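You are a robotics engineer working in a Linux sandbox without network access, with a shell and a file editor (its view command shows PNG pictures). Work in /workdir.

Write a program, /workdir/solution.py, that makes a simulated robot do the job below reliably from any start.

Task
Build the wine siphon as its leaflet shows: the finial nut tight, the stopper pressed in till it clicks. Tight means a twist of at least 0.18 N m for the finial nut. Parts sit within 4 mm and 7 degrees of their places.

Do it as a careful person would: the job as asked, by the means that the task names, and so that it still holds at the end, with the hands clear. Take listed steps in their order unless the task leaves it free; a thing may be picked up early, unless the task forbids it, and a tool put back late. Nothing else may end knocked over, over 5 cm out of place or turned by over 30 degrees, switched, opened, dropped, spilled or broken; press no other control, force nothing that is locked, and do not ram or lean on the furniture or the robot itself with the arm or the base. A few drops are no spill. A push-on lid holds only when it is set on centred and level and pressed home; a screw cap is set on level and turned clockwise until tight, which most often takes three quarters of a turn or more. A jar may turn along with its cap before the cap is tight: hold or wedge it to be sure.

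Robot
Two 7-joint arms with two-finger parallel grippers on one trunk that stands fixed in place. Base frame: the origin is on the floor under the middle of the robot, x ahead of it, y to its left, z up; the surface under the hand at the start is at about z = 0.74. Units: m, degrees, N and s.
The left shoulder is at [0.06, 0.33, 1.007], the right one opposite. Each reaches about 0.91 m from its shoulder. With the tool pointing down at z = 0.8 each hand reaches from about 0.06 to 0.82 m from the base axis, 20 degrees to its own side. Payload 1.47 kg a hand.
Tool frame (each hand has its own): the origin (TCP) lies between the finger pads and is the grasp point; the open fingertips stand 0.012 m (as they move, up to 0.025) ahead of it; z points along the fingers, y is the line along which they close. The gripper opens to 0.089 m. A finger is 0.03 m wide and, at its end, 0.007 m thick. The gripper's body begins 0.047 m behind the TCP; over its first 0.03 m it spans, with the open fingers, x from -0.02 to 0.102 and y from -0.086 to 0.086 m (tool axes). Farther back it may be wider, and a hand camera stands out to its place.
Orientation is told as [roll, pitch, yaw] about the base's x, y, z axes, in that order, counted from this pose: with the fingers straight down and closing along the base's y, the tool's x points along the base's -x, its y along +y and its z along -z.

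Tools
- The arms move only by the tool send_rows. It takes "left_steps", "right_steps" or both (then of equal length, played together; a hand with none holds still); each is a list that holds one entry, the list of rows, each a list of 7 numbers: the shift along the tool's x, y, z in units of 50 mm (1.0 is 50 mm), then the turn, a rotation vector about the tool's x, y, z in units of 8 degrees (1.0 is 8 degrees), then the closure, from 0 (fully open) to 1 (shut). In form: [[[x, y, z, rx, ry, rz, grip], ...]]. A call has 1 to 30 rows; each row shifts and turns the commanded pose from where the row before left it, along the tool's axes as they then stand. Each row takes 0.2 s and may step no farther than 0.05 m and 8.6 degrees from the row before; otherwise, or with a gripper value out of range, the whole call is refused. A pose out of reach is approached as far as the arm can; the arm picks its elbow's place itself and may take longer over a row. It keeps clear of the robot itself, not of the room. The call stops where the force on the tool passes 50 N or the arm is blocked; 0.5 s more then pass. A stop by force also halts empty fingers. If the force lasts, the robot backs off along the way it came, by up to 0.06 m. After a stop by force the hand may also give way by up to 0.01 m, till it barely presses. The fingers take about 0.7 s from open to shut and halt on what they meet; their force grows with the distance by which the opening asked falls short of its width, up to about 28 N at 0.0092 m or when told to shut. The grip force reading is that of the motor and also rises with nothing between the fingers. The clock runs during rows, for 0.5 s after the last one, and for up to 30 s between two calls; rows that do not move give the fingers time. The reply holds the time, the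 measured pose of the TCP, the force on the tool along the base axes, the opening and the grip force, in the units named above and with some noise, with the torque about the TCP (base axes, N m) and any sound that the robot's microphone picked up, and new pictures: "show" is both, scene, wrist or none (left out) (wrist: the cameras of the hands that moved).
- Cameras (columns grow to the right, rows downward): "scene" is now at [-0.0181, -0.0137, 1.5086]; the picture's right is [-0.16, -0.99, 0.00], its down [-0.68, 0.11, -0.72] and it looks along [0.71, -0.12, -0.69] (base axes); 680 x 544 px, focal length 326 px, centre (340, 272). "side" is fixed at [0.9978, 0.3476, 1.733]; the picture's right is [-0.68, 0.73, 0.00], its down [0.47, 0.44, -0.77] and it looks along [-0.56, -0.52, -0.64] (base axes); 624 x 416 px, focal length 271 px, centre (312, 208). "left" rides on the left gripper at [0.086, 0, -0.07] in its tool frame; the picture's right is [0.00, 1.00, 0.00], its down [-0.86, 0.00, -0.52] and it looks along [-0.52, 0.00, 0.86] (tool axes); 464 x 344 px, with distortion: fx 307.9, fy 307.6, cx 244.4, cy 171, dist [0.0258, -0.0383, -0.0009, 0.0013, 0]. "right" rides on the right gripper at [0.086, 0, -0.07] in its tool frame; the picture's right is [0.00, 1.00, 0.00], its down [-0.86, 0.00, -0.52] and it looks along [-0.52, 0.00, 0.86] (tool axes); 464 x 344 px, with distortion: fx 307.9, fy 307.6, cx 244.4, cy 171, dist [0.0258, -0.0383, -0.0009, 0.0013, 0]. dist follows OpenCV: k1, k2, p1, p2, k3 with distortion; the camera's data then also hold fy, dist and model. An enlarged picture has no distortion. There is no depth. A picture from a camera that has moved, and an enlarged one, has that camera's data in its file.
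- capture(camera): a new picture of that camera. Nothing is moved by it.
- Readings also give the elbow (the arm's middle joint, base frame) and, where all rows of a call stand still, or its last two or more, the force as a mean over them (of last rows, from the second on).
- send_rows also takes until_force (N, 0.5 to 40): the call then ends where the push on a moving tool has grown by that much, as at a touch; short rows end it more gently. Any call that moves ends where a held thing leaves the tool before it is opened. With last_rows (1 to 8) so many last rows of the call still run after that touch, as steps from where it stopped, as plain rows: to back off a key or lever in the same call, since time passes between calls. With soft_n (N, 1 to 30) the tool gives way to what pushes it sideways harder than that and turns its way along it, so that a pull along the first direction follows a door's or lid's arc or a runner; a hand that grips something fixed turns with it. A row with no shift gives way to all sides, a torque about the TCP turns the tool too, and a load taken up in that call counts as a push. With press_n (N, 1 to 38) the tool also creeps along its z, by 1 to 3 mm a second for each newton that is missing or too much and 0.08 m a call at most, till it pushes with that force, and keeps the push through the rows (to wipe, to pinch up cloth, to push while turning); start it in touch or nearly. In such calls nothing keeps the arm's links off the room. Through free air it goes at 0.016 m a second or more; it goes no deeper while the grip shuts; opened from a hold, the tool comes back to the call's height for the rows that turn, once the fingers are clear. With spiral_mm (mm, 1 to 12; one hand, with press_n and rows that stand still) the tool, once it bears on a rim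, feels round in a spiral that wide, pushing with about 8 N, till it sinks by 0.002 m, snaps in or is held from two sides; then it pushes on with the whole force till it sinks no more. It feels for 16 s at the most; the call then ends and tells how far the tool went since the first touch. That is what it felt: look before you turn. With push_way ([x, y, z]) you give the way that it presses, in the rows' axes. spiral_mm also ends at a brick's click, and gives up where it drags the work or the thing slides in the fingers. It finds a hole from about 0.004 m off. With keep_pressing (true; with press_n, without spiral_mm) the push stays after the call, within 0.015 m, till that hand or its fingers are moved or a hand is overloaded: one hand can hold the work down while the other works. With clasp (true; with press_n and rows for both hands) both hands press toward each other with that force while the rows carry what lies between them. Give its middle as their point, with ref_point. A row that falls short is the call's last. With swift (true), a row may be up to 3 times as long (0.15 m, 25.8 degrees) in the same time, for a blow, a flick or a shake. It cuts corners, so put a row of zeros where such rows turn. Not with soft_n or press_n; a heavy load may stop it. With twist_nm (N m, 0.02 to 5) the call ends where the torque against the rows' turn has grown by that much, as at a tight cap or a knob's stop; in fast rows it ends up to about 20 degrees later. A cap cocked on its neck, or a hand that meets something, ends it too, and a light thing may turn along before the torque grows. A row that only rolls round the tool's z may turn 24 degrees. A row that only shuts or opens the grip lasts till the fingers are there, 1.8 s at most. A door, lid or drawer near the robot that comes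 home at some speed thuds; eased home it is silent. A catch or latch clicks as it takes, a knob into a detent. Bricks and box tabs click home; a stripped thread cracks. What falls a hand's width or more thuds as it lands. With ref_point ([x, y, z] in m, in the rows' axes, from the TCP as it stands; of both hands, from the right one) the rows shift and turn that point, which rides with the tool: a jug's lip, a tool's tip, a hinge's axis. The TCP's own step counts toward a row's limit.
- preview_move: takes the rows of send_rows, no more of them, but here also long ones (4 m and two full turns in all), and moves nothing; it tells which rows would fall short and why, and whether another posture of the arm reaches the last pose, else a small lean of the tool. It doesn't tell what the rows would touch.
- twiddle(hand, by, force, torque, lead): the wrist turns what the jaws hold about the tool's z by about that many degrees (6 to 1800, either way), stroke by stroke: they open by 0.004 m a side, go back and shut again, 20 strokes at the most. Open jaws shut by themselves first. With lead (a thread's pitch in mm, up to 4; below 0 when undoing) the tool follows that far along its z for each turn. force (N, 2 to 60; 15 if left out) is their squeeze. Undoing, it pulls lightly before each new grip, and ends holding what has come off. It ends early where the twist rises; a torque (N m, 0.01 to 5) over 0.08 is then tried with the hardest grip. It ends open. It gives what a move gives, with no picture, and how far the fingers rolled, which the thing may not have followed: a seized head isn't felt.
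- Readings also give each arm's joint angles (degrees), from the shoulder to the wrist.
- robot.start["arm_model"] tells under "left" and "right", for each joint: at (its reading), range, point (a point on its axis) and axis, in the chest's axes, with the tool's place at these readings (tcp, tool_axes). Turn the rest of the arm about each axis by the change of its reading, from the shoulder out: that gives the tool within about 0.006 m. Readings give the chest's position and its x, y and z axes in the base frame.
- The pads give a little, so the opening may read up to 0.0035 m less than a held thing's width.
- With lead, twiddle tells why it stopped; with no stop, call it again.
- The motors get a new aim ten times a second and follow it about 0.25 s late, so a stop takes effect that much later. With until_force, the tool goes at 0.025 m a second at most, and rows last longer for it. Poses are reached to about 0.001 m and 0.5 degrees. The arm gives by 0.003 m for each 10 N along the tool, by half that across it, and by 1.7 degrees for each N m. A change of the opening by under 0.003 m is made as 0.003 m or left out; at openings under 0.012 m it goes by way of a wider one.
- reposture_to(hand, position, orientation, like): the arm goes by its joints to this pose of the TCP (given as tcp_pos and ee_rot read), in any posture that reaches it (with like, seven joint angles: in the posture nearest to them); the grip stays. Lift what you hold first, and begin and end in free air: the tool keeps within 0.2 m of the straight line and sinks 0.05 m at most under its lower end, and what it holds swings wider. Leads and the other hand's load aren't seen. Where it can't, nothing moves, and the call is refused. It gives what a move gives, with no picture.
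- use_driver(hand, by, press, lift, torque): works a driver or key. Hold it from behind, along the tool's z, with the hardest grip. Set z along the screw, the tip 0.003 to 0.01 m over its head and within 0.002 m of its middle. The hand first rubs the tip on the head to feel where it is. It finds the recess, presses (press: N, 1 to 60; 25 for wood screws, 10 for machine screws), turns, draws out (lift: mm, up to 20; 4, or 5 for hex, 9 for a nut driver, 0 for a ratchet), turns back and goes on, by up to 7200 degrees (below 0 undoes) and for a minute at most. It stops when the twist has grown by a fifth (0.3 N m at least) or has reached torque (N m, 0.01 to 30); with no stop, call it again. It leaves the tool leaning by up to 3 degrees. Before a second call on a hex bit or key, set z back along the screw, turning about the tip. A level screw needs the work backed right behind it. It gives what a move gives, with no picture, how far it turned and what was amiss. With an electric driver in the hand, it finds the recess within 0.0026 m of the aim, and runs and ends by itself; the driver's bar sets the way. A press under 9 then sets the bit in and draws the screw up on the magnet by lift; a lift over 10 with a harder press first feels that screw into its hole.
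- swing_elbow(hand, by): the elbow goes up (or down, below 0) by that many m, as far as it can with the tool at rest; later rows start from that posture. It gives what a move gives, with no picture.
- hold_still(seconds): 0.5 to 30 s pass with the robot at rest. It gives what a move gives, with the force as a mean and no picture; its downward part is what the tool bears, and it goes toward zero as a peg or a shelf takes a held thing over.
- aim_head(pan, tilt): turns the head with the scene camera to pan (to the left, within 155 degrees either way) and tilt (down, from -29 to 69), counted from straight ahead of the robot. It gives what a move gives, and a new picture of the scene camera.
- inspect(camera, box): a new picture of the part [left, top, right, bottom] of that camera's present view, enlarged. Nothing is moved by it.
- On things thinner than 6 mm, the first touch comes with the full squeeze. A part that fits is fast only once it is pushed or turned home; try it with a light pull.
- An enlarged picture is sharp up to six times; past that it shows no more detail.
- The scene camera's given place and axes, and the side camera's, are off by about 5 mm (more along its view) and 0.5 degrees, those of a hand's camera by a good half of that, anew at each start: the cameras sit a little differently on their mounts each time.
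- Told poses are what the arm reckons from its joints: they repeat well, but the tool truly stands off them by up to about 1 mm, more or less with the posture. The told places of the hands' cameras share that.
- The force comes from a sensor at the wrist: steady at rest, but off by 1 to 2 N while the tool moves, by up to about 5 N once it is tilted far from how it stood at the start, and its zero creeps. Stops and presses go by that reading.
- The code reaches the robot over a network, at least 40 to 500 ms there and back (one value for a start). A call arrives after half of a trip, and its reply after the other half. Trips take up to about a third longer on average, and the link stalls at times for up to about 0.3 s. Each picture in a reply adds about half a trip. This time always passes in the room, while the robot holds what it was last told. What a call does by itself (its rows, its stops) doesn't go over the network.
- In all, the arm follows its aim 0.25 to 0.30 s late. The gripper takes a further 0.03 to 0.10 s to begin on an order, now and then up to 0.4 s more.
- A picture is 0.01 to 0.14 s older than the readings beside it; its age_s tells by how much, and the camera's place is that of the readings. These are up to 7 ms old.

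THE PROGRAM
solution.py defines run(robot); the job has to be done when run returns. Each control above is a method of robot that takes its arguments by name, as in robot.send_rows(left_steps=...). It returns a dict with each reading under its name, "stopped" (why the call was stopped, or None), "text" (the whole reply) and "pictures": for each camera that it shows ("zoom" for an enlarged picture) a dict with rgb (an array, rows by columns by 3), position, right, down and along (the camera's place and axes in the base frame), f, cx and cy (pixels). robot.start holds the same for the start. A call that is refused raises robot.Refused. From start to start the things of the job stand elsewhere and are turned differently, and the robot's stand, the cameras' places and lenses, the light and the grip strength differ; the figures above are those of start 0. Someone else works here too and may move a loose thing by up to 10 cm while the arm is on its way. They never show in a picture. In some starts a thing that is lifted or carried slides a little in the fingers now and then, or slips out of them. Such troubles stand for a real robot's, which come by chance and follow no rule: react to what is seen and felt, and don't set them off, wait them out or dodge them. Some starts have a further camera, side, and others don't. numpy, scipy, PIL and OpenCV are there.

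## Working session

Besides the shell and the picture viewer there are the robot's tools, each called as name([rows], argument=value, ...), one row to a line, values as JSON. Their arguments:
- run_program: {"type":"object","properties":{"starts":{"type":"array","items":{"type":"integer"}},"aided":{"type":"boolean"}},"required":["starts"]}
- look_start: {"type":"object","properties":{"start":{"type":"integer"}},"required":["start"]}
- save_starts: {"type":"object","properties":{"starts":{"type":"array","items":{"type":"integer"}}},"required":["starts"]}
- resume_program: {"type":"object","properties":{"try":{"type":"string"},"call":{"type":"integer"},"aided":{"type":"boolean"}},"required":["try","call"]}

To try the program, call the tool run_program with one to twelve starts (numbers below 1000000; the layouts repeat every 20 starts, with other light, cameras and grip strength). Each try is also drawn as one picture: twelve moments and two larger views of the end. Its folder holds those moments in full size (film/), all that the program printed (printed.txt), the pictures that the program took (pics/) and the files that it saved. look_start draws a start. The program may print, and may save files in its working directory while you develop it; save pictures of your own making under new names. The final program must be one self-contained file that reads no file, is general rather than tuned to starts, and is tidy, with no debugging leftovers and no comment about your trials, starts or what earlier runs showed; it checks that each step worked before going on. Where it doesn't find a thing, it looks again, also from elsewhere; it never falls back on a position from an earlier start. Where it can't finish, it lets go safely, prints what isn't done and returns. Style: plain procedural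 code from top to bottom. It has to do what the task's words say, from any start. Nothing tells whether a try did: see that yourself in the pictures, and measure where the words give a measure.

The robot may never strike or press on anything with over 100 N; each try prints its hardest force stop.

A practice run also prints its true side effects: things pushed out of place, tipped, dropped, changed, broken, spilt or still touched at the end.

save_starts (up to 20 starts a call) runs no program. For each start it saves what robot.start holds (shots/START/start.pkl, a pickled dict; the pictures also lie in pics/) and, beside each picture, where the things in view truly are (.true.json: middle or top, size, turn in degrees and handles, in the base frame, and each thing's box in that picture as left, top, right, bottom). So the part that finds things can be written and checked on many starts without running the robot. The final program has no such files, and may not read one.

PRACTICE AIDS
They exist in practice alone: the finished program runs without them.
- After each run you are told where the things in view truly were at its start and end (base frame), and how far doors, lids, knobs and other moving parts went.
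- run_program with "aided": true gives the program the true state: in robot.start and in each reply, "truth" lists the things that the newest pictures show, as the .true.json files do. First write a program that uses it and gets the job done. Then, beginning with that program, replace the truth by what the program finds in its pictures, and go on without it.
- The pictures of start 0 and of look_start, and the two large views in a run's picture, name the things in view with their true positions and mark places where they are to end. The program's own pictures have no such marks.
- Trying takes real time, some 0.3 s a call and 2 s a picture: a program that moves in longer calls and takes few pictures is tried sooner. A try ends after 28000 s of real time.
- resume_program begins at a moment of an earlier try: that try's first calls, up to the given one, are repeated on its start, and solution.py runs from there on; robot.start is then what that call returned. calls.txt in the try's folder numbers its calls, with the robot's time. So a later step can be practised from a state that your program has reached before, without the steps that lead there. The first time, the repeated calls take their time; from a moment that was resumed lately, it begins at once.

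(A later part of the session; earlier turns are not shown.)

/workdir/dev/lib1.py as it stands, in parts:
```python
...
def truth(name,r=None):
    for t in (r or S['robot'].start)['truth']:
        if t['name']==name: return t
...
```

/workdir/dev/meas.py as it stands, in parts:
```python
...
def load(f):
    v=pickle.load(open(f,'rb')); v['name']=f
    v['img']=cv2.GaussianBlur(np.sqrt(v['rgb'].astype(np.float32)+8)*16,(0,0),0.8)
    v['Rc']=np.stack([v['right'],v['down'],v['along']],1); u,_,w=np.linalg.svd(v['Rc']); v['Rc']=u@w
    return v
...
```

View /tmp/a.png

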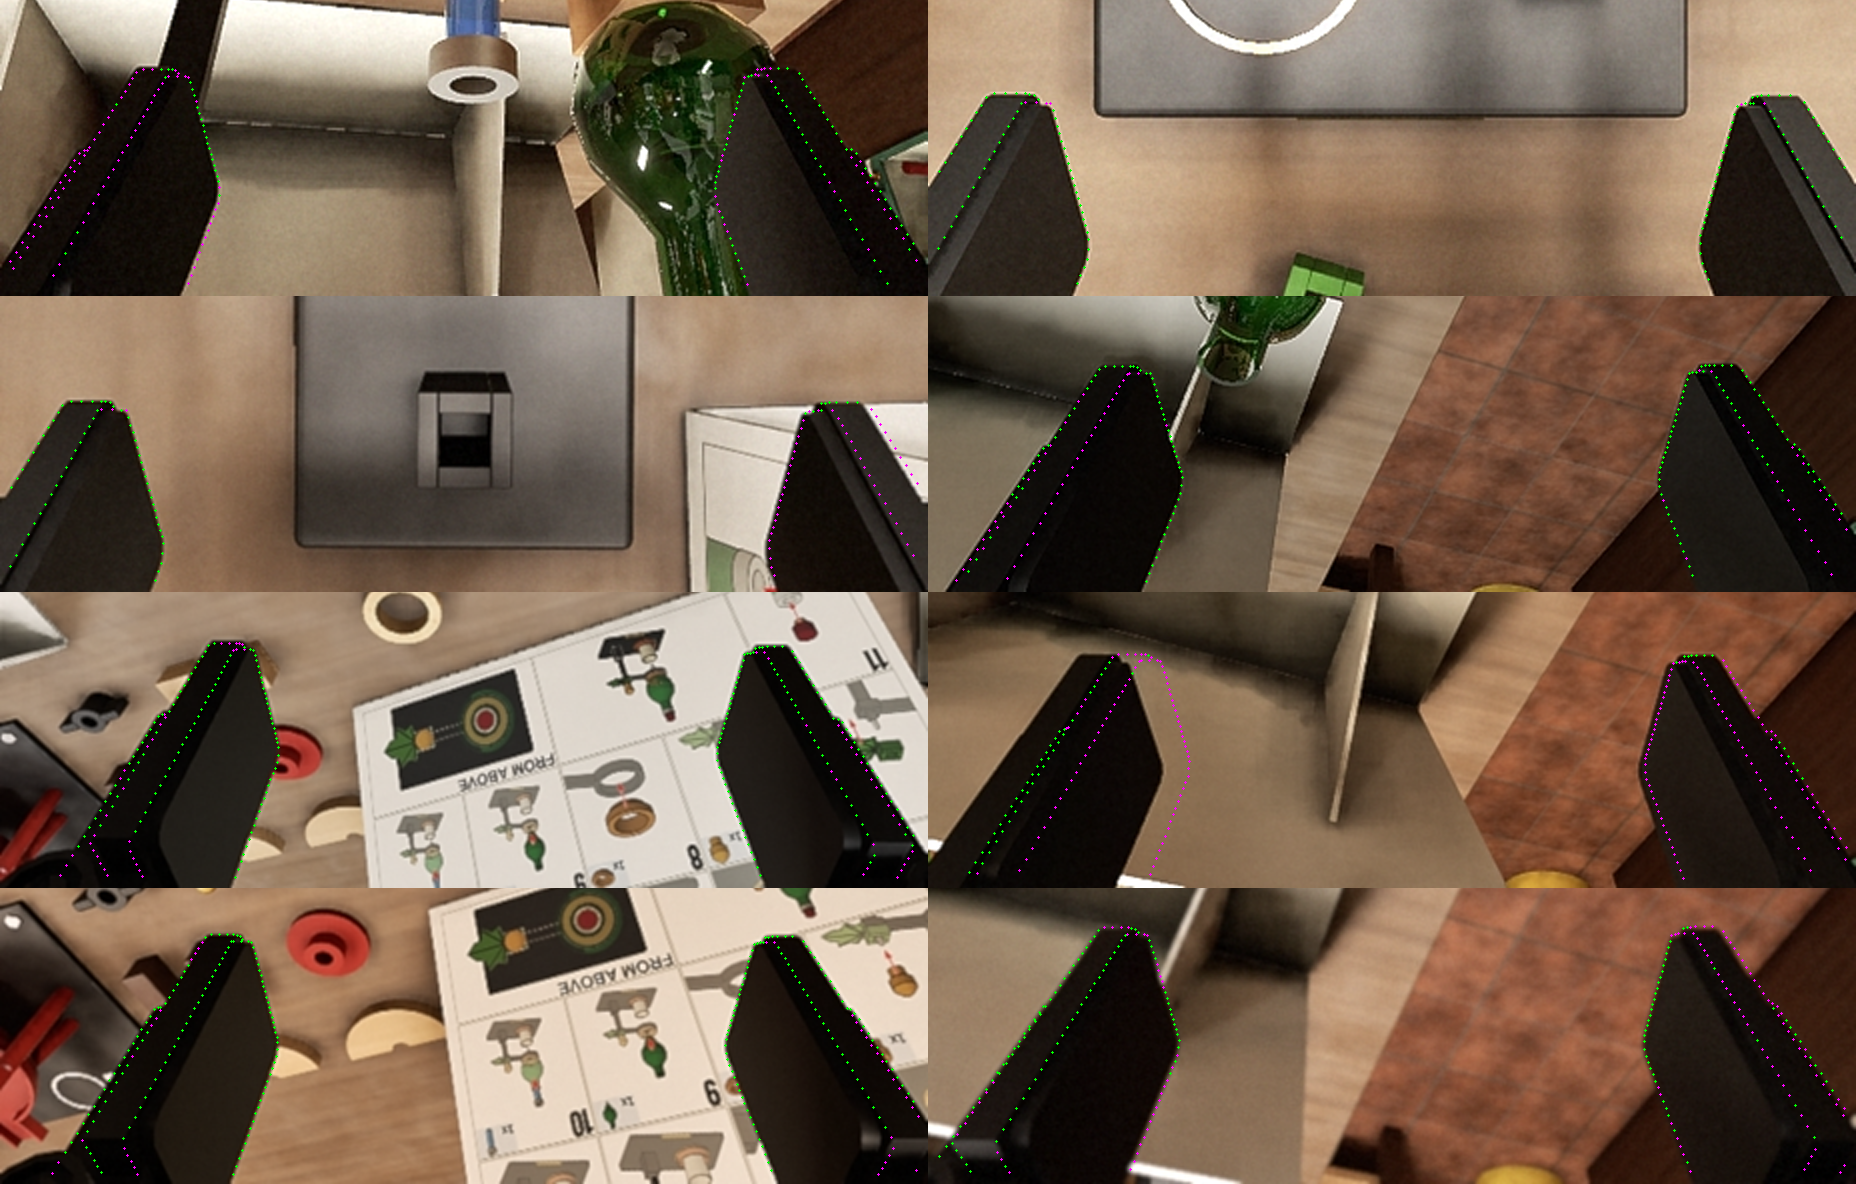

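```bash
cd /workdir/dev; cat src/00_head.py; cat src/10_shapes.py
```

```text
"""Builds the wine siphon, part by part in the order of its leaflet.

The hand cameras find each part by the outline of its shape. A part is looked at again just
before it is taken, measured in the fingers together with its seat, lowered by feel, and
looked at once more after it is let go.
"""
import math

import cv2
import numpy as np
from scipy.spatial.transform import Rotation


class Trouble(Exception):
    """A step has not worked."""


SIDE = {'left': 1, 'right': -1}
STATE = {}      # the robot, its newest reply, the table's height and what else stands on it
ARMS = {}       # for each hand: its commanded pose, its grip and its camera's offset
PLACES = {}     # for each thing that stands somewhere: its pose as last seen
BUILT = []      # the parts that sit in their places
RANDOM = np.random.default_rng(1)


# ---------------------------------------------------------------- poses

def turn(x=0.0, y=0.0, z=0.0):
    """The rotation by a rotation vector given in degrees."""
    return Rotation.from_rotvec([x, y, z], degrees=True).as_matrix()


def pose(place=(0, 0, 0), axes=np.eye(3)):
    matrix = np.eye(4)
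    matrix[:3, :3], matrix[:3, 3] = axes, place
    return matrix


def carry(where, points):
    return np.asarray(points) @ where[:3, :3].T + where[:3, 3]


def heading(vector):
    return math.degrees(math.atan2(vector[1], vector[0]))


def angle_between(a, b):
    return math.degrees(math.atan2(np.linalg.norm(np.cross(a, b)), np.dot(a, b)))


def wrap(angle, period=360):
    return (angle + period / 2) % period - period / 2


def tool_pose(stance):
    """A stance is x, y, z, yaw and pitch; with pitch above 0 the camera's side is the low one."""
    return pose(stance[:3], turn(z=stance[3]) @ turn(y=-stance[4]) @ np.diag([-1.0, 1.0, -1.0]))


def raised(stance, by):
    return np.asarray(stance) + [0, 0, by, 0, 0]


# ---------------------------------------------------------------- shapes (given in mm, kept in m)

def loft(rings):
    """A mesh through equally long rings: its edges (two ends, two face normals) and its triangles."""
    here = np.array(rings, float) / 1000
    onward = np.roll(here, -1, axis=1)
    normals = np.cross(onward[1:] - here[:-1], here[1:] - onward[:-1])
    normals /= np.linalg.norm(normals, axis=2, keepdims=True) + 1e-18
    edges = [np.stack([here[:-1], here[1:], normals, np.roll(normals, 1, axis=1)], axis=2),
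             np.stack([here[1:-1], onward[1:-1], normals[:-1], normals[1:]], axis=2)]
    if np.allclose(here[0], here[-1]):
        edges.append(np.stack([here[0], onward[0], normals[-1], normals[0]], axis=1))
    faces = [np.stack([here[:-1], onward[:-1], onward[1:]], axis=2),
             np.stack([here[:-1], onward[1:], here[1:]], axis=2)]
    return np.concatenate([e.reshape(-1, 4, 3) for e in edges]), np.concatenate(faces).reshape(-1, 3, 3)


def ring(outline, z):
    return np.column_stack([outline, np.full(len(outline), z)])


def rectangle(a, b):
    return np.array([[a, b], [-a, b], [-a, -b], [a, -b]], float)


def solid(outline, profile, at=(0, 0)):
    """The outline, scaled and raised by each pair of the profile."""
    return loft([ring(outline * scale + at, z) for scale, z in profile])


def slab(outline, bottom, top, at=(0, 0)):
    return solid(outline, [(0, bottom), (1, bottom), (1, top), (0, top)], at)


def sleeve(outline, outer, inner, bottom, top, at=(0, 0)):
    return solid(outline, [(outer, bottom), (outer, top), (inner, top), (inner, bottom), (outer, bottom)], at)


def joined(*meshes):
    return np.concatenate([m[0] for m in meshes]), np.concatenate([m[1] for m in meshes])


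def placed(mesh, where):
    edges = np.concatenate([carry(where, mesh[0][:, :2]), mesh[0][:, 2:] @ where[:3, :3].T], axis=1)
    return edges, carry(where, mesh[1])


SQUARE = rectangle(1, 1)
ROUND = 1.003 * np.array([[math.cos(a), math.sin(a)] for a in np.arange(32) * math.pi / 16])
BLADE = np.array([(50.9, 11.7), (40.8, 12.9), (37.9, 26.7), (26, 18.8), (16.2, 23.7)])
PLATE = [ring(rectangle(55 - inset, 95 - inset), z)
         for inset, z in ((2.7, 0), (0.3, 2.5), (0.3, 13.5), (0.6, 14.7), (1.5, 15.6), (2.7, 16))]
SHAPES = {
    'foot': joined(loft([PLATE[0] * [0, 0, 1], *PLATE, PLATE[-1] * [0, 0, 1]]),
                   sleeve(ROUND, 33.6, 30.3, 16, 19, (0, 40)), sleeve(SQUARE, 12.8, 7.35, 16, 56, (0, -50))),
    'holder': joined(slab(rectangle(35, 117), 0, 5), slab(15 * SQUARE, 5, 40, (0, -92.3)),
                     slab(15.3 * SQUARE, 5, 14, (0, -44.3)), slab(18 * SQUARE, 5, 40, (0, 2.5)),
                     slab(28 * SQUARE, 5, 55.6, (0, 82.3))),
    'dish': solid(ROUND, [(0, 0), (29, 0), (29, 14), (25.8, 14), (25.8, 4), (0, 4)]),
    'cup': solid(ROUND, [(0, 0), (19, 0), (23, 47.6), (20, 47.6), (16, 4), (0, 4)]),
    'post': joined(solid(SQUARE, [(0, 0), (5, 0), (7, 2), (7, 101), (5, 101), (5, 120.5), (3, 124), (0, 124)]),
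                   solid(ROUND, [(0, 124), (3, 124), (3, 133.5), (2, 135), (0, 135)])),
    'arm': joined(sleeve(SQUARE, 11.9, 5.5, 0, 12), slab(rectangle(22.8, 6), 0, 12, (34.7, 0)),
                  sleeve(ROUND, 33, 26, 0, 12, (90, 0))),
    'leaf': joined(sleeve(SQUARE, 11.9, 5.7, 0, 12),
                   slab(np.array([(61.7, 0), *BLADE, (10.5, 0), *BLADE[::-1] * [1, -1]]) - [30, 0], 0, 2.8, (30, 0))),
    'nut': solid(ROUND, [(0, 0), (9, 0), (9, 11.2), (13.4, 14.1), (13.4, 25.3), (3, 35.2), (0, 35.2)]),
    'cork': solid(ROUND, [(24.5, 0), (24.5, 8), (30, 8), (30, 18), (21, 18), (21, 0), (24.5, 0)]),
    'flask': solid(ROUND, [(0, 0), (4.5, 0), (7, 12), (20, 35), (20, 49.5), (27.5, 50), (34, 60), (38.3, 70),
                           (39.8, 80), (38.3, 90), (35, 100), (27.5, 110), (19.5, 120), (15.5, 127), (15.5, 154),
                           (12.4, 154), (12.4, 127), (0, 127)]),
    'tube': solid(ROUND, [(0, 0), (6.5, 0), (10.4, 5), (10.4, 70), (16, 70), (16, 82), (8.35, 82), (8.35, 60),
                          (0, 60)]),
    'stopper': solid(ROUND, [(0, 0), (6.5, 0), (7.9, 1.5), (7.9, 9), (13, 9), (13, 22.3), (12.6, 23.7),
                             (11.7, 24.6), (10.3, 25), (0, 25)]),
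}
IN_HOLDER = {'post': pose([0, -0.0923, 0.005]), 'stopper': pose([0, -0.0443, 0.005]),
             'tube': pose([0, 0.0025, 0.005]), 'flask': pose([0, 0.0823, 0.0057])}
SHAPES['full holder'] = joined(SHAPES['holder'], *(placed(SHAPES[name], at) for name, at in IN_HOLDER.items()))

WIDEST = 0.0888


def finger_reach(gap):
    """How far the fingertips stand ahead of the TCP at this opening."""
    return float(np.interp(gap, [0, 0.013, 0.026, 0.044, 0.062, 0.076, WIDEST],
                           [0.0245, 0.0255, 0.0255, 0.024, 0.0211, 0.0176, 0.0127]))


def finger_mesh(gap, whole=True):
    """Both fingers in the tool's frame: the pads alone, or with their ribs and knuckles."""
    tip, inside = finger_reach(gap) * 1000 - 1.5, gap * 500
    layers = [(15, 0, 40, 0, 7.5)] + whole * [(9, 10, 42, 7.5, 14), (13, 38, 66, 2, 30)]
    pieces = []
    for half, front, back, near, far in layers:
        outline = np.array([(half, tip - back), (half, tip - front - 1.7), (half - 1.7, tip - front),
                            (1.7 - half, tip - front), (-half, tip - front - 1.7), (-half, tip - back)])
        middle = outline.mean(axis=0)
        pieces += [slab(outline - middle, inside + near, inside + far, middle),
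                   slab(outline - middle, -inside - far, -inside - near, middle)]
    return placed(joined(*pieces), pose(axes=turn(x=90)))
```

```bash
cd /workdir/dev; cat src/20_vision.py; cat src/30_motion.py
```

```text
# ---------------------------------------------------------------- measuring in pictures

def softened(rgb):
    return cv2.GaussianBlur(np.sqrt(rgb.astype(np.float32) + 8) * 16, (0, 0), 0.9)


def edge_field(image):
    """For each pixel the doubled direction across an edge, at length 1 on a clear one."""
    gx, gy = (cv2.Sobel(image, cv2.CV_32F, *order, scale=1 / 8) for order in ((1, 0), (0, 1)))
    field = np.dstack([(gx * gx - gy * gy).sum(axis=2), 2 * (gx * gy).sum(axis=2)])
    return field / (cv2.dilate(np.linalg.norm(field, axis=2), np.ones((5, 5))) + 12)[..., None]


def view_of(picture, hand, tool, gap):
    camera = pose(picture['position'], np.column_stack([picture['right'], picture['down'], picture['along']]))
    image = softened(picture['rgb'])
    return dict(camera=camera @ ARMS[hand]['mount'], f=picture['f'], centre=np.array([picture['cx'], picture['cy']]) - 0.5,
                rgb=picture['rgb'], image=image, field=edge_field(image), tool=tool,
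                fingers=carry(tool, finger_mesh(gap)[1]))


def project(view, points):
    inside = (np.asarray(points) - view['camera'][:3, 3]) @ view['camera'][:3, :3]
    return inside[..., :2] / np.maximum(inside[..., 2:], 1e-3) * view['f'] + view['centre']


def in_frame(view, pixels):
    return np.all((pixels > 4) & (pixels < np.array(view['rgb'].shape[1::-1]) - 5), axis=-1)


def read_off(image, pixels):
    return cv2.remap(image, pixels.astype(np.float32), None, cv2.INTER_LINEAR)


def hidden(points, faces, eye):
    a, b, c = (faces[:, k] - eye for k in range(3))
    normals = np.cross(b - a, c - a)
    depths = (normals * a).sum(axis=1)
    front = depths < -1e-14
    a, b, c, rays = a[front], b[front], c[front], points - eye
    inside = (rays @ np.cross(a, b).T <= 0) & (rays @ np.cross(b, c).T <= 0) & (rays @ np.cross(c, a).T <= 0)
    return (inside & (depths[front] > rays @ normals[front].T * 0.995)).any(axis=1)


def outline_points(mesh, eye, spacing, others, creases=True):
    """Points on the edges of a mesh that show from eye, and the edges' directions there."""
    edges, faces = mesh
    towards = eye - (edges[:, 0] + edges[:, 1]) / 2
    first, second = ((towards * edges[:, k]).sum(axis=1) > 0 for k in (2, 3))
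    sharp = creases & ((edges[:, 2] * edges[:, 3]).sum(axis=1) < 0.8)
    edges = edges[(first != second) | (sharp & first & second)]
    lengths = np.linalg.norm(edges[:, 1] - edges[:, 0], axis=1)
    ends = np.cumsum(lengths)
    spacing = max(spacing, ends[-1] / 600)
    wanted = np.arange(spacing / 2, ends[-1], spacing)
    which = np.searchsorted(ends, wanted)
    directions = (edges[which, 1] - edges[which, 0]) / lengths[which, None]
    points = edges[which, 1] - directions * (ends[which] - wanted)[:, None]
    shown = ~hidden(points, np.concatenate([faces, *others]), eye)
    return points[shown], directions[shown]


def expected_edges(view, mesh, frame, others, creases):
    """Where a mesh's edges fall in a view, their normals, and how they shift as the frame moves."""
    eye = view['camera'][:3, 3]
    spacing = 3 * np.linalg.norm(frame[:3, 3] - eye) / view['f']
    points, directions = outline_points(mesh, eye, spacing, [*others, view['fingers']], creases)
    kept = in_frame(view, project(view, points))
    points, directions = points[kept], directions[kept]
    pixels = project(view, points)
    normals = (project(view, points + 1e-4 * directions) - pixels) @ [[0, 1], [-1, 0]]
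    normals /= np.linalg.norm(normals, axis=1, keepdims=True) + 1e-12
    motions = [axis / 1000 for axis in frame[:3, :3].T]
    motions += [np.cross(axis, points - frame[:3, 3]) * math.radians(1) for axis in frame[:3, :3].T]
    shifts = np.stack([(project(view, points + 0.01 * m) - pixels) * 100 for m in motions])
    return pixels, normals, shifts


def doubled(normals):
    return np.stack([normals[:, 0] ** 2 - normals[:, 1] ** 2, 2 * normals[:, 0] * normals[:, 1]], axis=1)


def best_offset(sights, spread):
    """A coarse search within the spread for the offset that lays most edges on edges."""
    parents = np.zeros((1, 6))
    for blur, scale, count in ((2.5, 1, 1200), (1.3, 0.22, 800), (1.0, 0.07, 300)):
        trials = parents[RANDOM.integers(len(parents), size=count)] + RANDOM.normal(size=(count, 6)) * scale
        trials[:len(parents)] = parents
        score, used = 0, 0
        for view, (pixels, normals, shifts) in sights:
            some = slice(None, None, 1 + len(pixels) // 120)
            moved = pixels[some] + np.tensordot(trials * spread, shifts[:, some], 1)
            field = cv2.GaussianBlur(view['field'], (0, 0), blur) * (0.6 + 0.6 * blur)
            score = score + (read_off(field, moved) * doubled(normals[some])).sum(axis=(1, 2))
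            used += len(pixels[some])
        score = score / used - 0.004 * (trials ** 2 * (spread > 0)).sum(axis=1)
        parents = trials[np.argsort(-score)[:12]]
    return parents[0] * spread


def edge_misses(view, pixels, normals, reach):
    """How far along each normal the nearest clear edge lies, and how strong it is."""
    steps = np.arange(-reach - 2, reach + 2.1, 0.5)
    line = pixels[:, None] + steps[:, None] * normals[:, None]
    aside = (normals @ [[0, 1], [-1, 0]])[:, None]
    profile = sum(read_off(view['image'], line + k * aside) for k in (-1.5, 0, 1.5)) / 3
    slope = np.linalg.norm(profile[:, 4:] - profile[:, :-4], axis=2) / 2
    before, here, after = slope[:, :-2], slope[:, 1:-1], slope[:, 2:]
    merit = np.sqrt(here) * np.exp(-(steps[3:-3] / reach) ** 2) * ((here >= before) & (here > after))
    at = np.arange(len(pixels)), merit.argmax(axis=1)
    between = 0.25 * (before[at] - after[at]) / np.minimum(before[at] - 2 * here[at] + after[at], -1e-6)
    return steps[3:-3][at[1]] + np.clip(between, -0.5, 0.5), here[at] * (merit[at] > 0)


def fit(views, mesh, guess, spread, others=(), frame=None, creases=True):
    """The pose near guess at which the mesh's edges lie on those in the views, and the share that do.

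    spread is how far it may be off: three shifts (mm) and three turns (degrees) in the frame's axes.
    """
    spread = np.array(spread, float)
    frame = pose(guess[:3, 3]) if frame is None else frame
    offset, where, share = np.zeros(6), guess, 0.0
    for reach in (None, 3.5, 2.5, 2):
        moved = frame @ pose(offset[:3] / 1000, turn(*offset[3:]))
        there = placed(mesh, where)
        sights = [(view, expected_edges(view, there, pose(moved[:3, 3], frame[:3, :3]), others, creases))
                  for view in views]
        sights = [sight for sight in sights if len(sight[1][0]) >= 12]
        if not sights:
            return guess, 0.0
        if reach is None:
            offset = best_offset(sights, spread)
        else:
            rows, misses, weights, hits = [], [], [], []
            for view, (pixels, normals, shifts) in sights:
                miss, strength = edge_misses(view, pixels, normals, reach)
                rows.append((shifts * normals).sum(axis=2).T * spread)
                misses.append(miss)
                weights.append(strength ** 2 / (strength ** 2 + 16) * min(1, 60 / len(miss)))
                agrees = read_off(view['field'], (pixels + miss[:, None] * normals)[None])[0] * doubled(normals)
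                hits.append(np.clip(agrees.sum(axis=1) * 2, 0, 1) * np.exp(-(miss / 1.6) ** 2))
            rows, misses, weights = np.vstack(rows), np.concatenate(misses), np.concatenate(weights)
            share, step = float(np.concatenate(hits).mean()), np.zeros(6)
            for _ in range(6):
                trust = weights / (1 + ((misses - rows @ step) / (0.3 * reach)) ** 2) * 2
                step = np.linalg.solve(rows.T * trust @ rows + np.eye(6),
                                       rows.T @ (trust * misses) - offset / np.maximum(spread, 1e-9))
            offset = offset + step * spread
        where = frame @ pose(offset[:3] / 1000, turn(*offset[3:])) @ np.linalg.inv(frame) @ guess
    return where, share


def calibrate(hand, views):
    """Corrects the told place of a hand's camera by where its open fingers show in the views."""
    seen = [dict(view, camera=np.linalg.inv(view['tool']) @ view['camera'], fingers=np.zeros((0, 3, 3)))
            for view in views]
    found, share = fit(seen, finger_mesh(WIDEST, False), pose(), (2.5, 2, 2.5, 0.15, 0.15, 0.15),
                       frame=seen[0]['camera'], creases=False)
    if share < 0.4:
        return
    ARMS[hand]['mount'] = np.linalg.inv(seen[0]['camera']) @ np.linalg.inv(found) @ seen[0]['camera']
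    for view in views:
        view['camera'] = view['camera'] @ ARMS[hand]['mount']


# ---------------------------------------------------------------- moving the arms

def call(control, **arguments):
    STATE['reply'] = getattr(STATE['robot'], control)(**arguments)
    return STATE['reply']


def reading(hand, name):
    return np.array(STATE['reply'][f'{hand}_{name}'])


def measured_pose(hand):
    axes = Rotation.from_euler('xyz', reading(hand, 'ee_rot'), degrees=True).as_matrix()
    return pose(reading(hand, 'tcp_pos'), axes @ np.diag([-1.0, 1.0, -1.0]))


def stance_of(tool, near_yaw):
    """The stance nearest to a tool pose, with its yaw counted on from near_yaw."""
    yaw = near_yaw + wrap(heading(tool[:3, 1]) - 90 - near_yaw)
    pitch = math.degrees(math.atan2(tool[:3, 2] @ turn(z=yaw)[:, 0], -tool[2, 2]))
    return np.array([*tool[:3, 3], yaw, pitch])


def adopt_measured(hand, near_yaw):
    ARMS[hand]['aim'] = measured_pose(hand)
    ARMS[hand]['stance'] = stance_of(ARMS[hand]['aim'], near_yaw)


def rows_through(start, stances, grip):
    rows = []
    for stance in stances:
        goal = tool_pose(stance)
        step = np.linalg.inv(start) @ goal
        spin = Rotation.from_matrix(step[:3, :3]).as_rotvec(degrees=True)
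        rows.append([*(step[:3, 3] / 0.05).tolist(), *(spin / 8).tolist(), grip])
        start = goal
    return rows


def along_way(way, marks, wanted):
    return np.stack([np.interp(wanted, marks, column) for column in way.T], axis=1)


def follow(hand, way, pace=0.03, **options):
    """Leads the hand through the stances, pace metres a row. Tells why it stopped, if it did."""
    arm = ARMS[hand]
    way = np.vstack([arm['stance'], way])
    legs = np.diff(way, axis=0)
    lengths = np.maximum(np.linalg.norm(legs[:, :3], axis=1) / pace, np.linalg.norm(legs[:, 3:], axis=1) / 7.5)
    marks = np.concatenate([[0], np.cumsum(lengths + 1e-6)])
    bounds = np.linspace(0, marks[-1], math.ceil(marks[-1] / 26) + 1)
    for begin, end in zip(bounds, bounds[1:]):
        count = math.ceil(end - begin) + 2
        speeds = np.minimum(1, np.minimum(np.arange(1, count + 1), np.arange(count, 0, -1)) / 2.5)
        stances = along_way(way, marks, begin + np.cumsum(speeds) / speeds.sum() * (end - begin))
        rows = rows_through(arm['aim'], [*stances, stances[-1], stances[-1]], arm['grip'])
        stopped = call('send_rows', **{hand + '_steps': [rows]}, **options)['stopped']
        if stopped:
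            passed = along_way(way, marks, np.linspace(begin, end, 2000))
            nearest = passed[np.argmin(np.linalg.norm(passed[:, :3] - reading(hand, 'tcp_pos'), axis=1))]
            if "row's line" in stopped:
                arm['stance'], arm['aim'] = nearest, tool_pose(nearest)
            else:
                adopt_measured(hand, nearest[3])
            return stopped
        arm['stance'], arm['aim'] = stances[-1], tool_pose(stances[-1])
    return None


def stance_error(hand, stance):
    return stance - stance_of(measured_pose(hand), stance[3])


def move(hand, way, pace=0.03):
    """A move through free air that has to arrive."""
    goal = np.atleast_2d(way)[-1]
    for _ in range(2):
        stopped = follow(hand, way, pace)
        if stopped:
            raise Trouble(f'the {hand} hand was stopped: {stopped}')
        error = stance_error(hand, goal)
        if np.linalg.norm(error[:3]) < 0.003 and np.linalg.norm(error[3:]) < 2:
            return
        call('hold_still', seconds=0.5)
        adopt_measured(hand, goal[3])
        way = goal
    raise Trouble(f'the {hand} hand falls short of {np.round(goal, 3)}')


def set_grip(hand, gap):
    """Opens the fingers to gap, or shuts them with 0. Returns the opening that results."""
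    ARMS[hand]['grip'] = float(np.clip(1 - gap / WIDEST, 0, 1))
    call('send_rows', **{hand + '_steps': [[[0, 0, 0, 0, 0, 0, ARMS[hand]['grip']]] * 2]})
    return float(reading(hand, 'finger_gap'))
```

```bash
cd /workdir/dev; cat common.py; cat gather.py; cat t_cal.py; ls; ls ../runs ../runs/013_start21
```

```text
import glob,pickle,time,sys,os
def source(upto='99'):
    return ''.join(open(f).read() for f in sorted(glob.glob('/workdir/dev/src/*.py')) if os.path.basename(f)[:2]<=upto)
exec(compile(source(),'solution','exec'))
np.set_printoptions(suppress=True,precision=2,linewidth=200)
def load_view(f):
    p=pickle.load(open(f,'rb')); T=p['tool']
    if isinstance(T,tuple): T=pose(*T)
    return view_of(p,p['hand'],T,p.get('gap',WIDEST))
def fresh():
    for h in SIDE: ARMS[h]=dict(mount=pose())
    PLACES.clear(); BUILT.clear(); STATE.clear(); STATE['table']=0.74
def overlay(view,things,creases=True,others=(),scale=1):
    im=cv2.resize(view['rgb'],None,fx=scale,fy=scale,interpolation=cv2.INTER_CUBIC)
    for mesh,where in things:
        px,n,_=expected_edges(view,placed(mesh,where),pose(where[:3,3]),others,creases)
        if len(px)==0: continue
        m,s=edge_misses(view,px,n,2)
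        for p,mm,ss in zip(px,m,s):
            x,y=np.round((p+0.5)*scale-0.5).astype(int); cv2.circle(im,(int(x),int(y)),1 if scale>1 else 0,(0,255,0) if abs(mm)<1 and ss>3 else (255,0,255),-1)
    return im
def sheet(ims,out,cols=4):
    ims=list(ims); h=max(i.shape[0] for i in ims); w=max(i.shape[1] for i in ims)
    ims=[cv2.copyMakeBorder(i,0,h-i.shape[0],0,w-i.shape[1],cv2.BORDER_CONSTANT) for i in ims]
    while len(ims)%cols: ims.append(ims[0]*0)
    cv2.imwrite(out,np.vstack([np.hstack(ims[i:i+cols]) for i in range(0,len(ims),cols)])[...,::-1])
NAMES={'copper drip dish':'dish','stoneware tasting cup':'cup','square iron post':'post','ring arm':'arm','iron vine leaf':'leaf','cork ring':'cork','siphon flask':'flask','ice tube':'tube','finial nut':'nut','tube stopper':'stopper','parts holder':'holder','siphon foot':'foot'}
def mid(name,where):
    v=SHAPES[name][1].reshape(-1,3); return carry(where,(v.min(0)+v.max(0))/2)
WIDEST=0.0888
import pickle
def bearing(hand,p): return heading(np.array(p[:2])-[0.06,0.33*SIDE[hand]])
def snap(hand,name,box=[0,0,464,344]):
    r=STATE['robot'].inspect(camera=hand,box=box); pic=dict(r['pictures']['zoom']); pic.update(hand=hand,tool=measured_pose(hand),gap=float(reading(hand,'finger_gap')),joints=reading(hand,'joint angles'))
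    pickle.dump(pic,open(name+'.pkl','wb'))
def run(robot):
    STATE.update(robot=robot,reply=robot.start)
    pickle.dump(robot.start.get('truth'),open('truth.pkl','wb'))
    for h in SIDE:
        ARMS[h]=dict(grip=0.0); adopt_measured(h,0)
    for h in SIDE:
        s=ARMS[h]['stance']; move(h,[[*s[:2],max(s[2],1.06),s[3],0],[0.33,SIDE[h]*0.42,1.06,bearing(h,[0.33,SIDE[h]*0.42])+SIDE[h]*30,0]])
        print(h,reading(h,'joint angles'),stance_error(h,ARMS[h]['stance']).round(4))
    for h in SIDE:
        for k,(x,y,z) in enumerate([(0.33,0.33,1.02),(0.33,0.1,1.02),(0.50,0.1,1.06),(0.50,0.33,1.06)]):
            p=[x,SIDE[h]*y,z]; yaw=SIDE[h]*max(0,SIDE[h]*bearing(h,p)+20)
            try: move(h,[[*ARMS[h]['stance'][:2],max(z,ARMS[h]['stance'][2]),*ARMS[h]['stance'][3:]],[*p,yaw,0]])
            except Trouble as e: print(e)
            print(h,p,round(yaw),reading(h,'joint angles'),stance_error(h,ARMS[h]['stance']).round(4)); snap(h,f'{h}{k}')
        move(h,[0.33,SIDE[h]*0.42,1.06,bearing(h,[0.33,SIDE[h]*0.42])+SIDE[h]*30,0])
    if TEST:
        h='right'; s=np.array([0.5,-0.2,1.0,-40,0.]); move(h,s)
        for d in ([0,0,0],[0,0,0],[0.001,0,0],[0.0005,0,0],[-0.0005,0,0],[0,0.0003,0],[0,0,-0.01],[0,0,-0.01],[0,0,0.02],[0.02,0,0],[0,0,0]):
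            s=s+[*d,0,0]; follow(h,s,pace=0.004); print(d,(stance_error(h,s)*[1000,1000,1000,1,1]).round(2)); call('hold_still',seconds=0.5); print('    ',(stance_error(h,s)*[1000,1000,1000,1,1]).round(2))
        for goal in ([0.6,-0.1,0.9,-40,0],[0.8,0.1,1.0,-40,0],[0.5,-0.2,1.0,60,0]):
            st=along_way(np.array([s,goal]),[0,1],np.linspace(0.1,1,10))
            r=robot.preview_move(right_steps=[rows_through(ARMS[h]['aim'],st,0.)]); print({k:v for k,v in r.items() if k!='truth'})
        print(follow(h,[0.5,0.25,1.2,-40,0])); print(STATE['reply']['text'][-900:]); print(stance_error(h,ARMS[h]['stance']))
        call('hold_still',seconds=0.5); adopt_measured(h,-40)
        print(follow(h,s)); print(stance_error(h,s))
exec(open('/workdir/dev/common.py').read())
fresh(); ims=[]
def rep(h):
    m=ARMS[h]['mount']; return np.r_[m[:3,3]*1000,Rotation.from_matrix(m[:3,:3]).as_rotvec(degrees=True)]
D='/workdir/runs/004_start2/'
for h,fs in(('left',['holder_0','holder_1','holder_2']),('left',['Lfoot0','Lfoot3','Lfoot5']),('right',['foot0','foot3','foot5','foot8'])):
    fresh(); vs=[load_view(D+f+'.pkl') for f in fs]; calibrate(h,vs); print(h,rep(h)); ims.append(overlay(dict(vs[0],fingers=np.zeros((0,3,3))),[(finger_mesh(WIDEST,False),vs[0]['tool'])],False,scale=2)[400:])
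print('want left 0.02 0.69 -0.14 | 0.02 0.07 -0.36 ; right -0.31 -0.58 -2.85 | 0.08 0.19 -0.23')
res=[]
for d in sorted(glob.glob('/workdir/runs/01[23]_*')):
    for h in SIDE:
        fresh(); vs=[load_view(f'{d}/{h}{k}.pkl') for k in range(4)]; t=time.time(); calibrate(h,vs); res.append(rep(h)); 
        if len(ims)<8: ims.append(overlay(dict(vs[2],fingers=np.zeros((0,3,3))),[(finger_mesh(WIDEST,False),vs[2]['tool'])],False,scale=2)[400:])
res=np.array(res); print(res[:,:3].T); print(res.mean(0),res.std(0),time.time()-t)
sheet(ims,'/tmp/a.png',2)
cal004.pkl
common.py
gather.py
lib0.py
lib1.py
m_finger.py
m_foot.py
m_foot2.py
m_more.py
m_parts.py
meas.py
mont.py
pm.py
rect.py
src
t_cal.py
t_cal2.py
../runs:
002_start0
003_start0
004_start2
005_start2
006_start2
007_start2
008_start2
009_start2
010_start2
011_start2
012_start0
013_start21
013_start22
013_start23
013_start24
013_start25
013_start26
013_start27
013_start28
013_start29
013_start30

../runs/013_start21:
calls.txt
film
film.png
left0.pkl
left1.pkl
left2.pkl
left3.pkl
pics
printed.txt
right0.pkl
right1.pkl
right2.pkl
right3.pkl
solution.py
truth.pkl
```

```bash
cd /workdir/dev; cat t_cal2.py; python3 -c "
import pickle
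t=pickle.load(open('../runs/013_start21/truth.pkl','rb'))
print(type(t))
import pprint; pprint.pprint(t if not isinstance(t,list) else t[:4],width=200)
"; cat pm.py; python3 pm.py /tmp/a.png 4 1 ../runs/013_start21/left?.pkl ../runs/013_start21/right?.pkl
```

```text
exec(open('/workdir/dev/common.py').read())
G=dict(g=44.4,a1=14.9,t1=10.3,c1=1.6,y1=2.3,a2=15.,t2=11.7,c2=1.9,y2=7.,a3=8.,t3=1.5,y3=13.8)
def fm(q):
    pieces=[]
    for a,t,c,lo,hi,back in((q['a1'],q['t1'],q['c1'],0,q['y1'],-28),(q['a2'],q['t2'],q['c2'],q['y1'],q['y2'],-28),(q['a3'],q['t3'],1,q['y2'],q['y3'],-40)):
        o=np.array([(a,back),(a,t-c),(a-c,t),(c-a,t),(-a,t-c),(-a,back)],float); m=o.mean(0)
        pieces+=[slab(o-m,q['g']+lo,q['g']+hi,m),slab(o-m,-q['g']-hi,-q['g']-lo,m)]
    return placed(joined(*pieces),pose(axes=turn(x=90)))
fresh(); sets=[]
D='/workdir/runs/004_start2/'
def local(f):
    v=load_view(f); return dict(v,camera=np.linalg.inv(v['tool'])@v['camera'],fingers=np.zeros((0,3,3)))
sets=[[local(D+f+'.pkl') for f in fs] for fs in(['holder_0','holder_1','holder_2'],['Lfoot0','Lfoot3','Lfoot5'],['foot0','foot3','foot5','foot8'])]
sets+=[[local(f'{d}/{h}{k}.pkl') for k in range(4)] for d in sorted(glob.glob('/workdir/runs/01[23]_*')) for h in SIDE]
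def rep(m): return np.r_[m[:3,3]*1000,Rotation.from_matrix(m[:3,:3]).as_rotvec(degrees=True)]
names=list(G); sig=np.array([0.1,0.7,2,0.5,0.5,0.7,2,0.5,1,2,2,2]); SP=np.array((2,1.5,2.5,0.2,0.2,0.2)); G0=dict(G)
def edge_ids(mesh,eye):
    E=mesh[0]; tw=eye-(E[:,0]+E[:,1])/2; f1,f2=((tw*E[:,k]).sum(1)>0 for k in(2,3)); idx=np.flatnonzero(f1!=f2)
    e=[];t=[]
    for i in idx:
        n=max(1,int(np.linalg.norm(E[i,1]-E[i,0])/0.0007)); e+=[i]*n; t+=list((np.arange(n)+.5)/n)
    e=np.array(e); t=np.array(t)[:,None]; P=E[e,0]+t*(E[e,1]-E[e,0]); ok=~hidden(P,mesh[1],eye); return e[ok],t[ok]
for it in range(5):
    mesh=fm(G); meshes=[fm({**G,k:G[k]+0.01}) for k in names]; H=np.diag(1/sig**2); b=-np.array([G[k]-G0[k] for k in names])/sig**2; res=[]; ims=[]; med=[]
    for vs in sets:
        found,share=fit(vs,mesh,pose(),SP,frame=vs[0]['camera'],creases=False)
        mount=np.linalg.inv(vs[0]['camera'])@np.linalg.inv(found)@vs[0]['camera']; r=rep(mount); res.append([*r,share])
        A=[];B=[];Y=[];W=[]
        for v in vs:
            v=dict(v,camera=v['camera']@mount); e,t=edge_ids(mesh,v['camera'][:3,3])
            pt=lambda m: m[0][e,0]+t*(m[0][e,1]-m[0][e,0])
            px=project(v,pt(mesh)); d=mesh[0][e,1]-mesh[0][e,0]; n=(project(v,pt(mesh)+1e-3*d)-px)@[[0,1],[-1,0]]; n/=np.linalg.norm(n,axis=1,keepdims=True)
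            miss,s=edge_misses(v,px,n,3); w=(s>10)*in_frame(v,px)/(1+(miss/0.7)**2)*0.05
            A.append(np.stack([((project(v,pt(m))-px)*n).sum(1)/0.01 for m in meshes],1))
            B.append(np.stack([((project(dict(v,camera=v['camera']@pose(o[:3]/1000,turn(*o[3:]))),pt(mesh))-px)*n).sum(1)/0.01 for o in np.eye(6)*0.01],1)); Y.append(miss); W.append(w)
        A,B,Y,W=np.vstack(A),np.vstack(B),np.concatenate(Y),np.concatenate(W); med.append(np.median(abs(Y[W>0])))
        Hb=B.T*W@B+np.diag(1/SP**2); gb=B.T@(W*Y)-r/SP**2; K=A.T*W@B@np.linalg.inv(Hb)
        H+=A.T*W@A-K@(B.T*W@A); b+=A.T@(W*Y)-K@gb
        if len(ims)<8: ims.append(overlay(v,[(mesh,pose())],False,scale=2)[400:])
    for k,d in zip(names,np.linalg.solve(H,b)): G[k]+=d
    res=np.array(res); print({k:round(float(v),2) for k,v in G.items()},np.mean(med).round(2)); print(res[3:].mean(0),res[3:].std(0))
print(res[:3]); print('want left 0.02 0.69 -0.14 | 0.02 0.07 -0.36 ; right -0.31 -0.58 -2.85 | 0.08 0.19 -0.23'); print(res[3:,[0,1,2,6]].T)
sheet(ims,'/tmp/a.png',2)
<class 'list'>
[{'centre': [0.387, 0.002, 0.747], 'foot_top_z': [0.74, 0.754], 'name': 'copper drip dish', 'size': [0.058, 0.058, 0.014], 'tilt': 0, 'yaw': 103.0},
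 {'centre': [0.384, 0.266, 0.764], 'foot_top_z': [0.74, 0.788], 'name': 'stoneware tasting cup', 'size': [0.046, 0.046, 0.048], 'tilt': 0, 'yaw': -7.0},
 {'centre': [0.555, 0.157, 0.813], 'foot_top_z': [0.745, 0.88], 'name': 'square iron post', 'size': [0.014, 0.014, 0.135], 'tilt': 0, 'yaw': -88.0},
 {'centre': [0.578, -0.22, 0.746], 'foot_top_z': [0.74, 0.752], 'name': 'ring arm', 'size': [0.135, 0.066, 0.012], 'tilt': 0, 'yaw': -100.0}]
import sys,pickle,numpy as np
from PIL import Image
out=sys.argv[1]; cols=int(sys.argv[2]); sc=float(sys.argv[3]); fs=sys.argv[4:]
ims=[Image.fromarray(pickle.load(open(f,'rb'))['rgb']) for f in fs]
if sc!=1: ims=[i.resize((int(i.width*sc),int(i.height*sc)),Image.LANCZOS) for i in ims]
w=max(i.width for i in ims); h=max(i.height for i in ims)
W=Image.new('RGB',(w*cols,h*((len(ims)+cols-1)//cols)))
for k,i in enumerate(ims): W.paste(i,((k%cols)*w,(k//cols)*h))
W.save(out)
```

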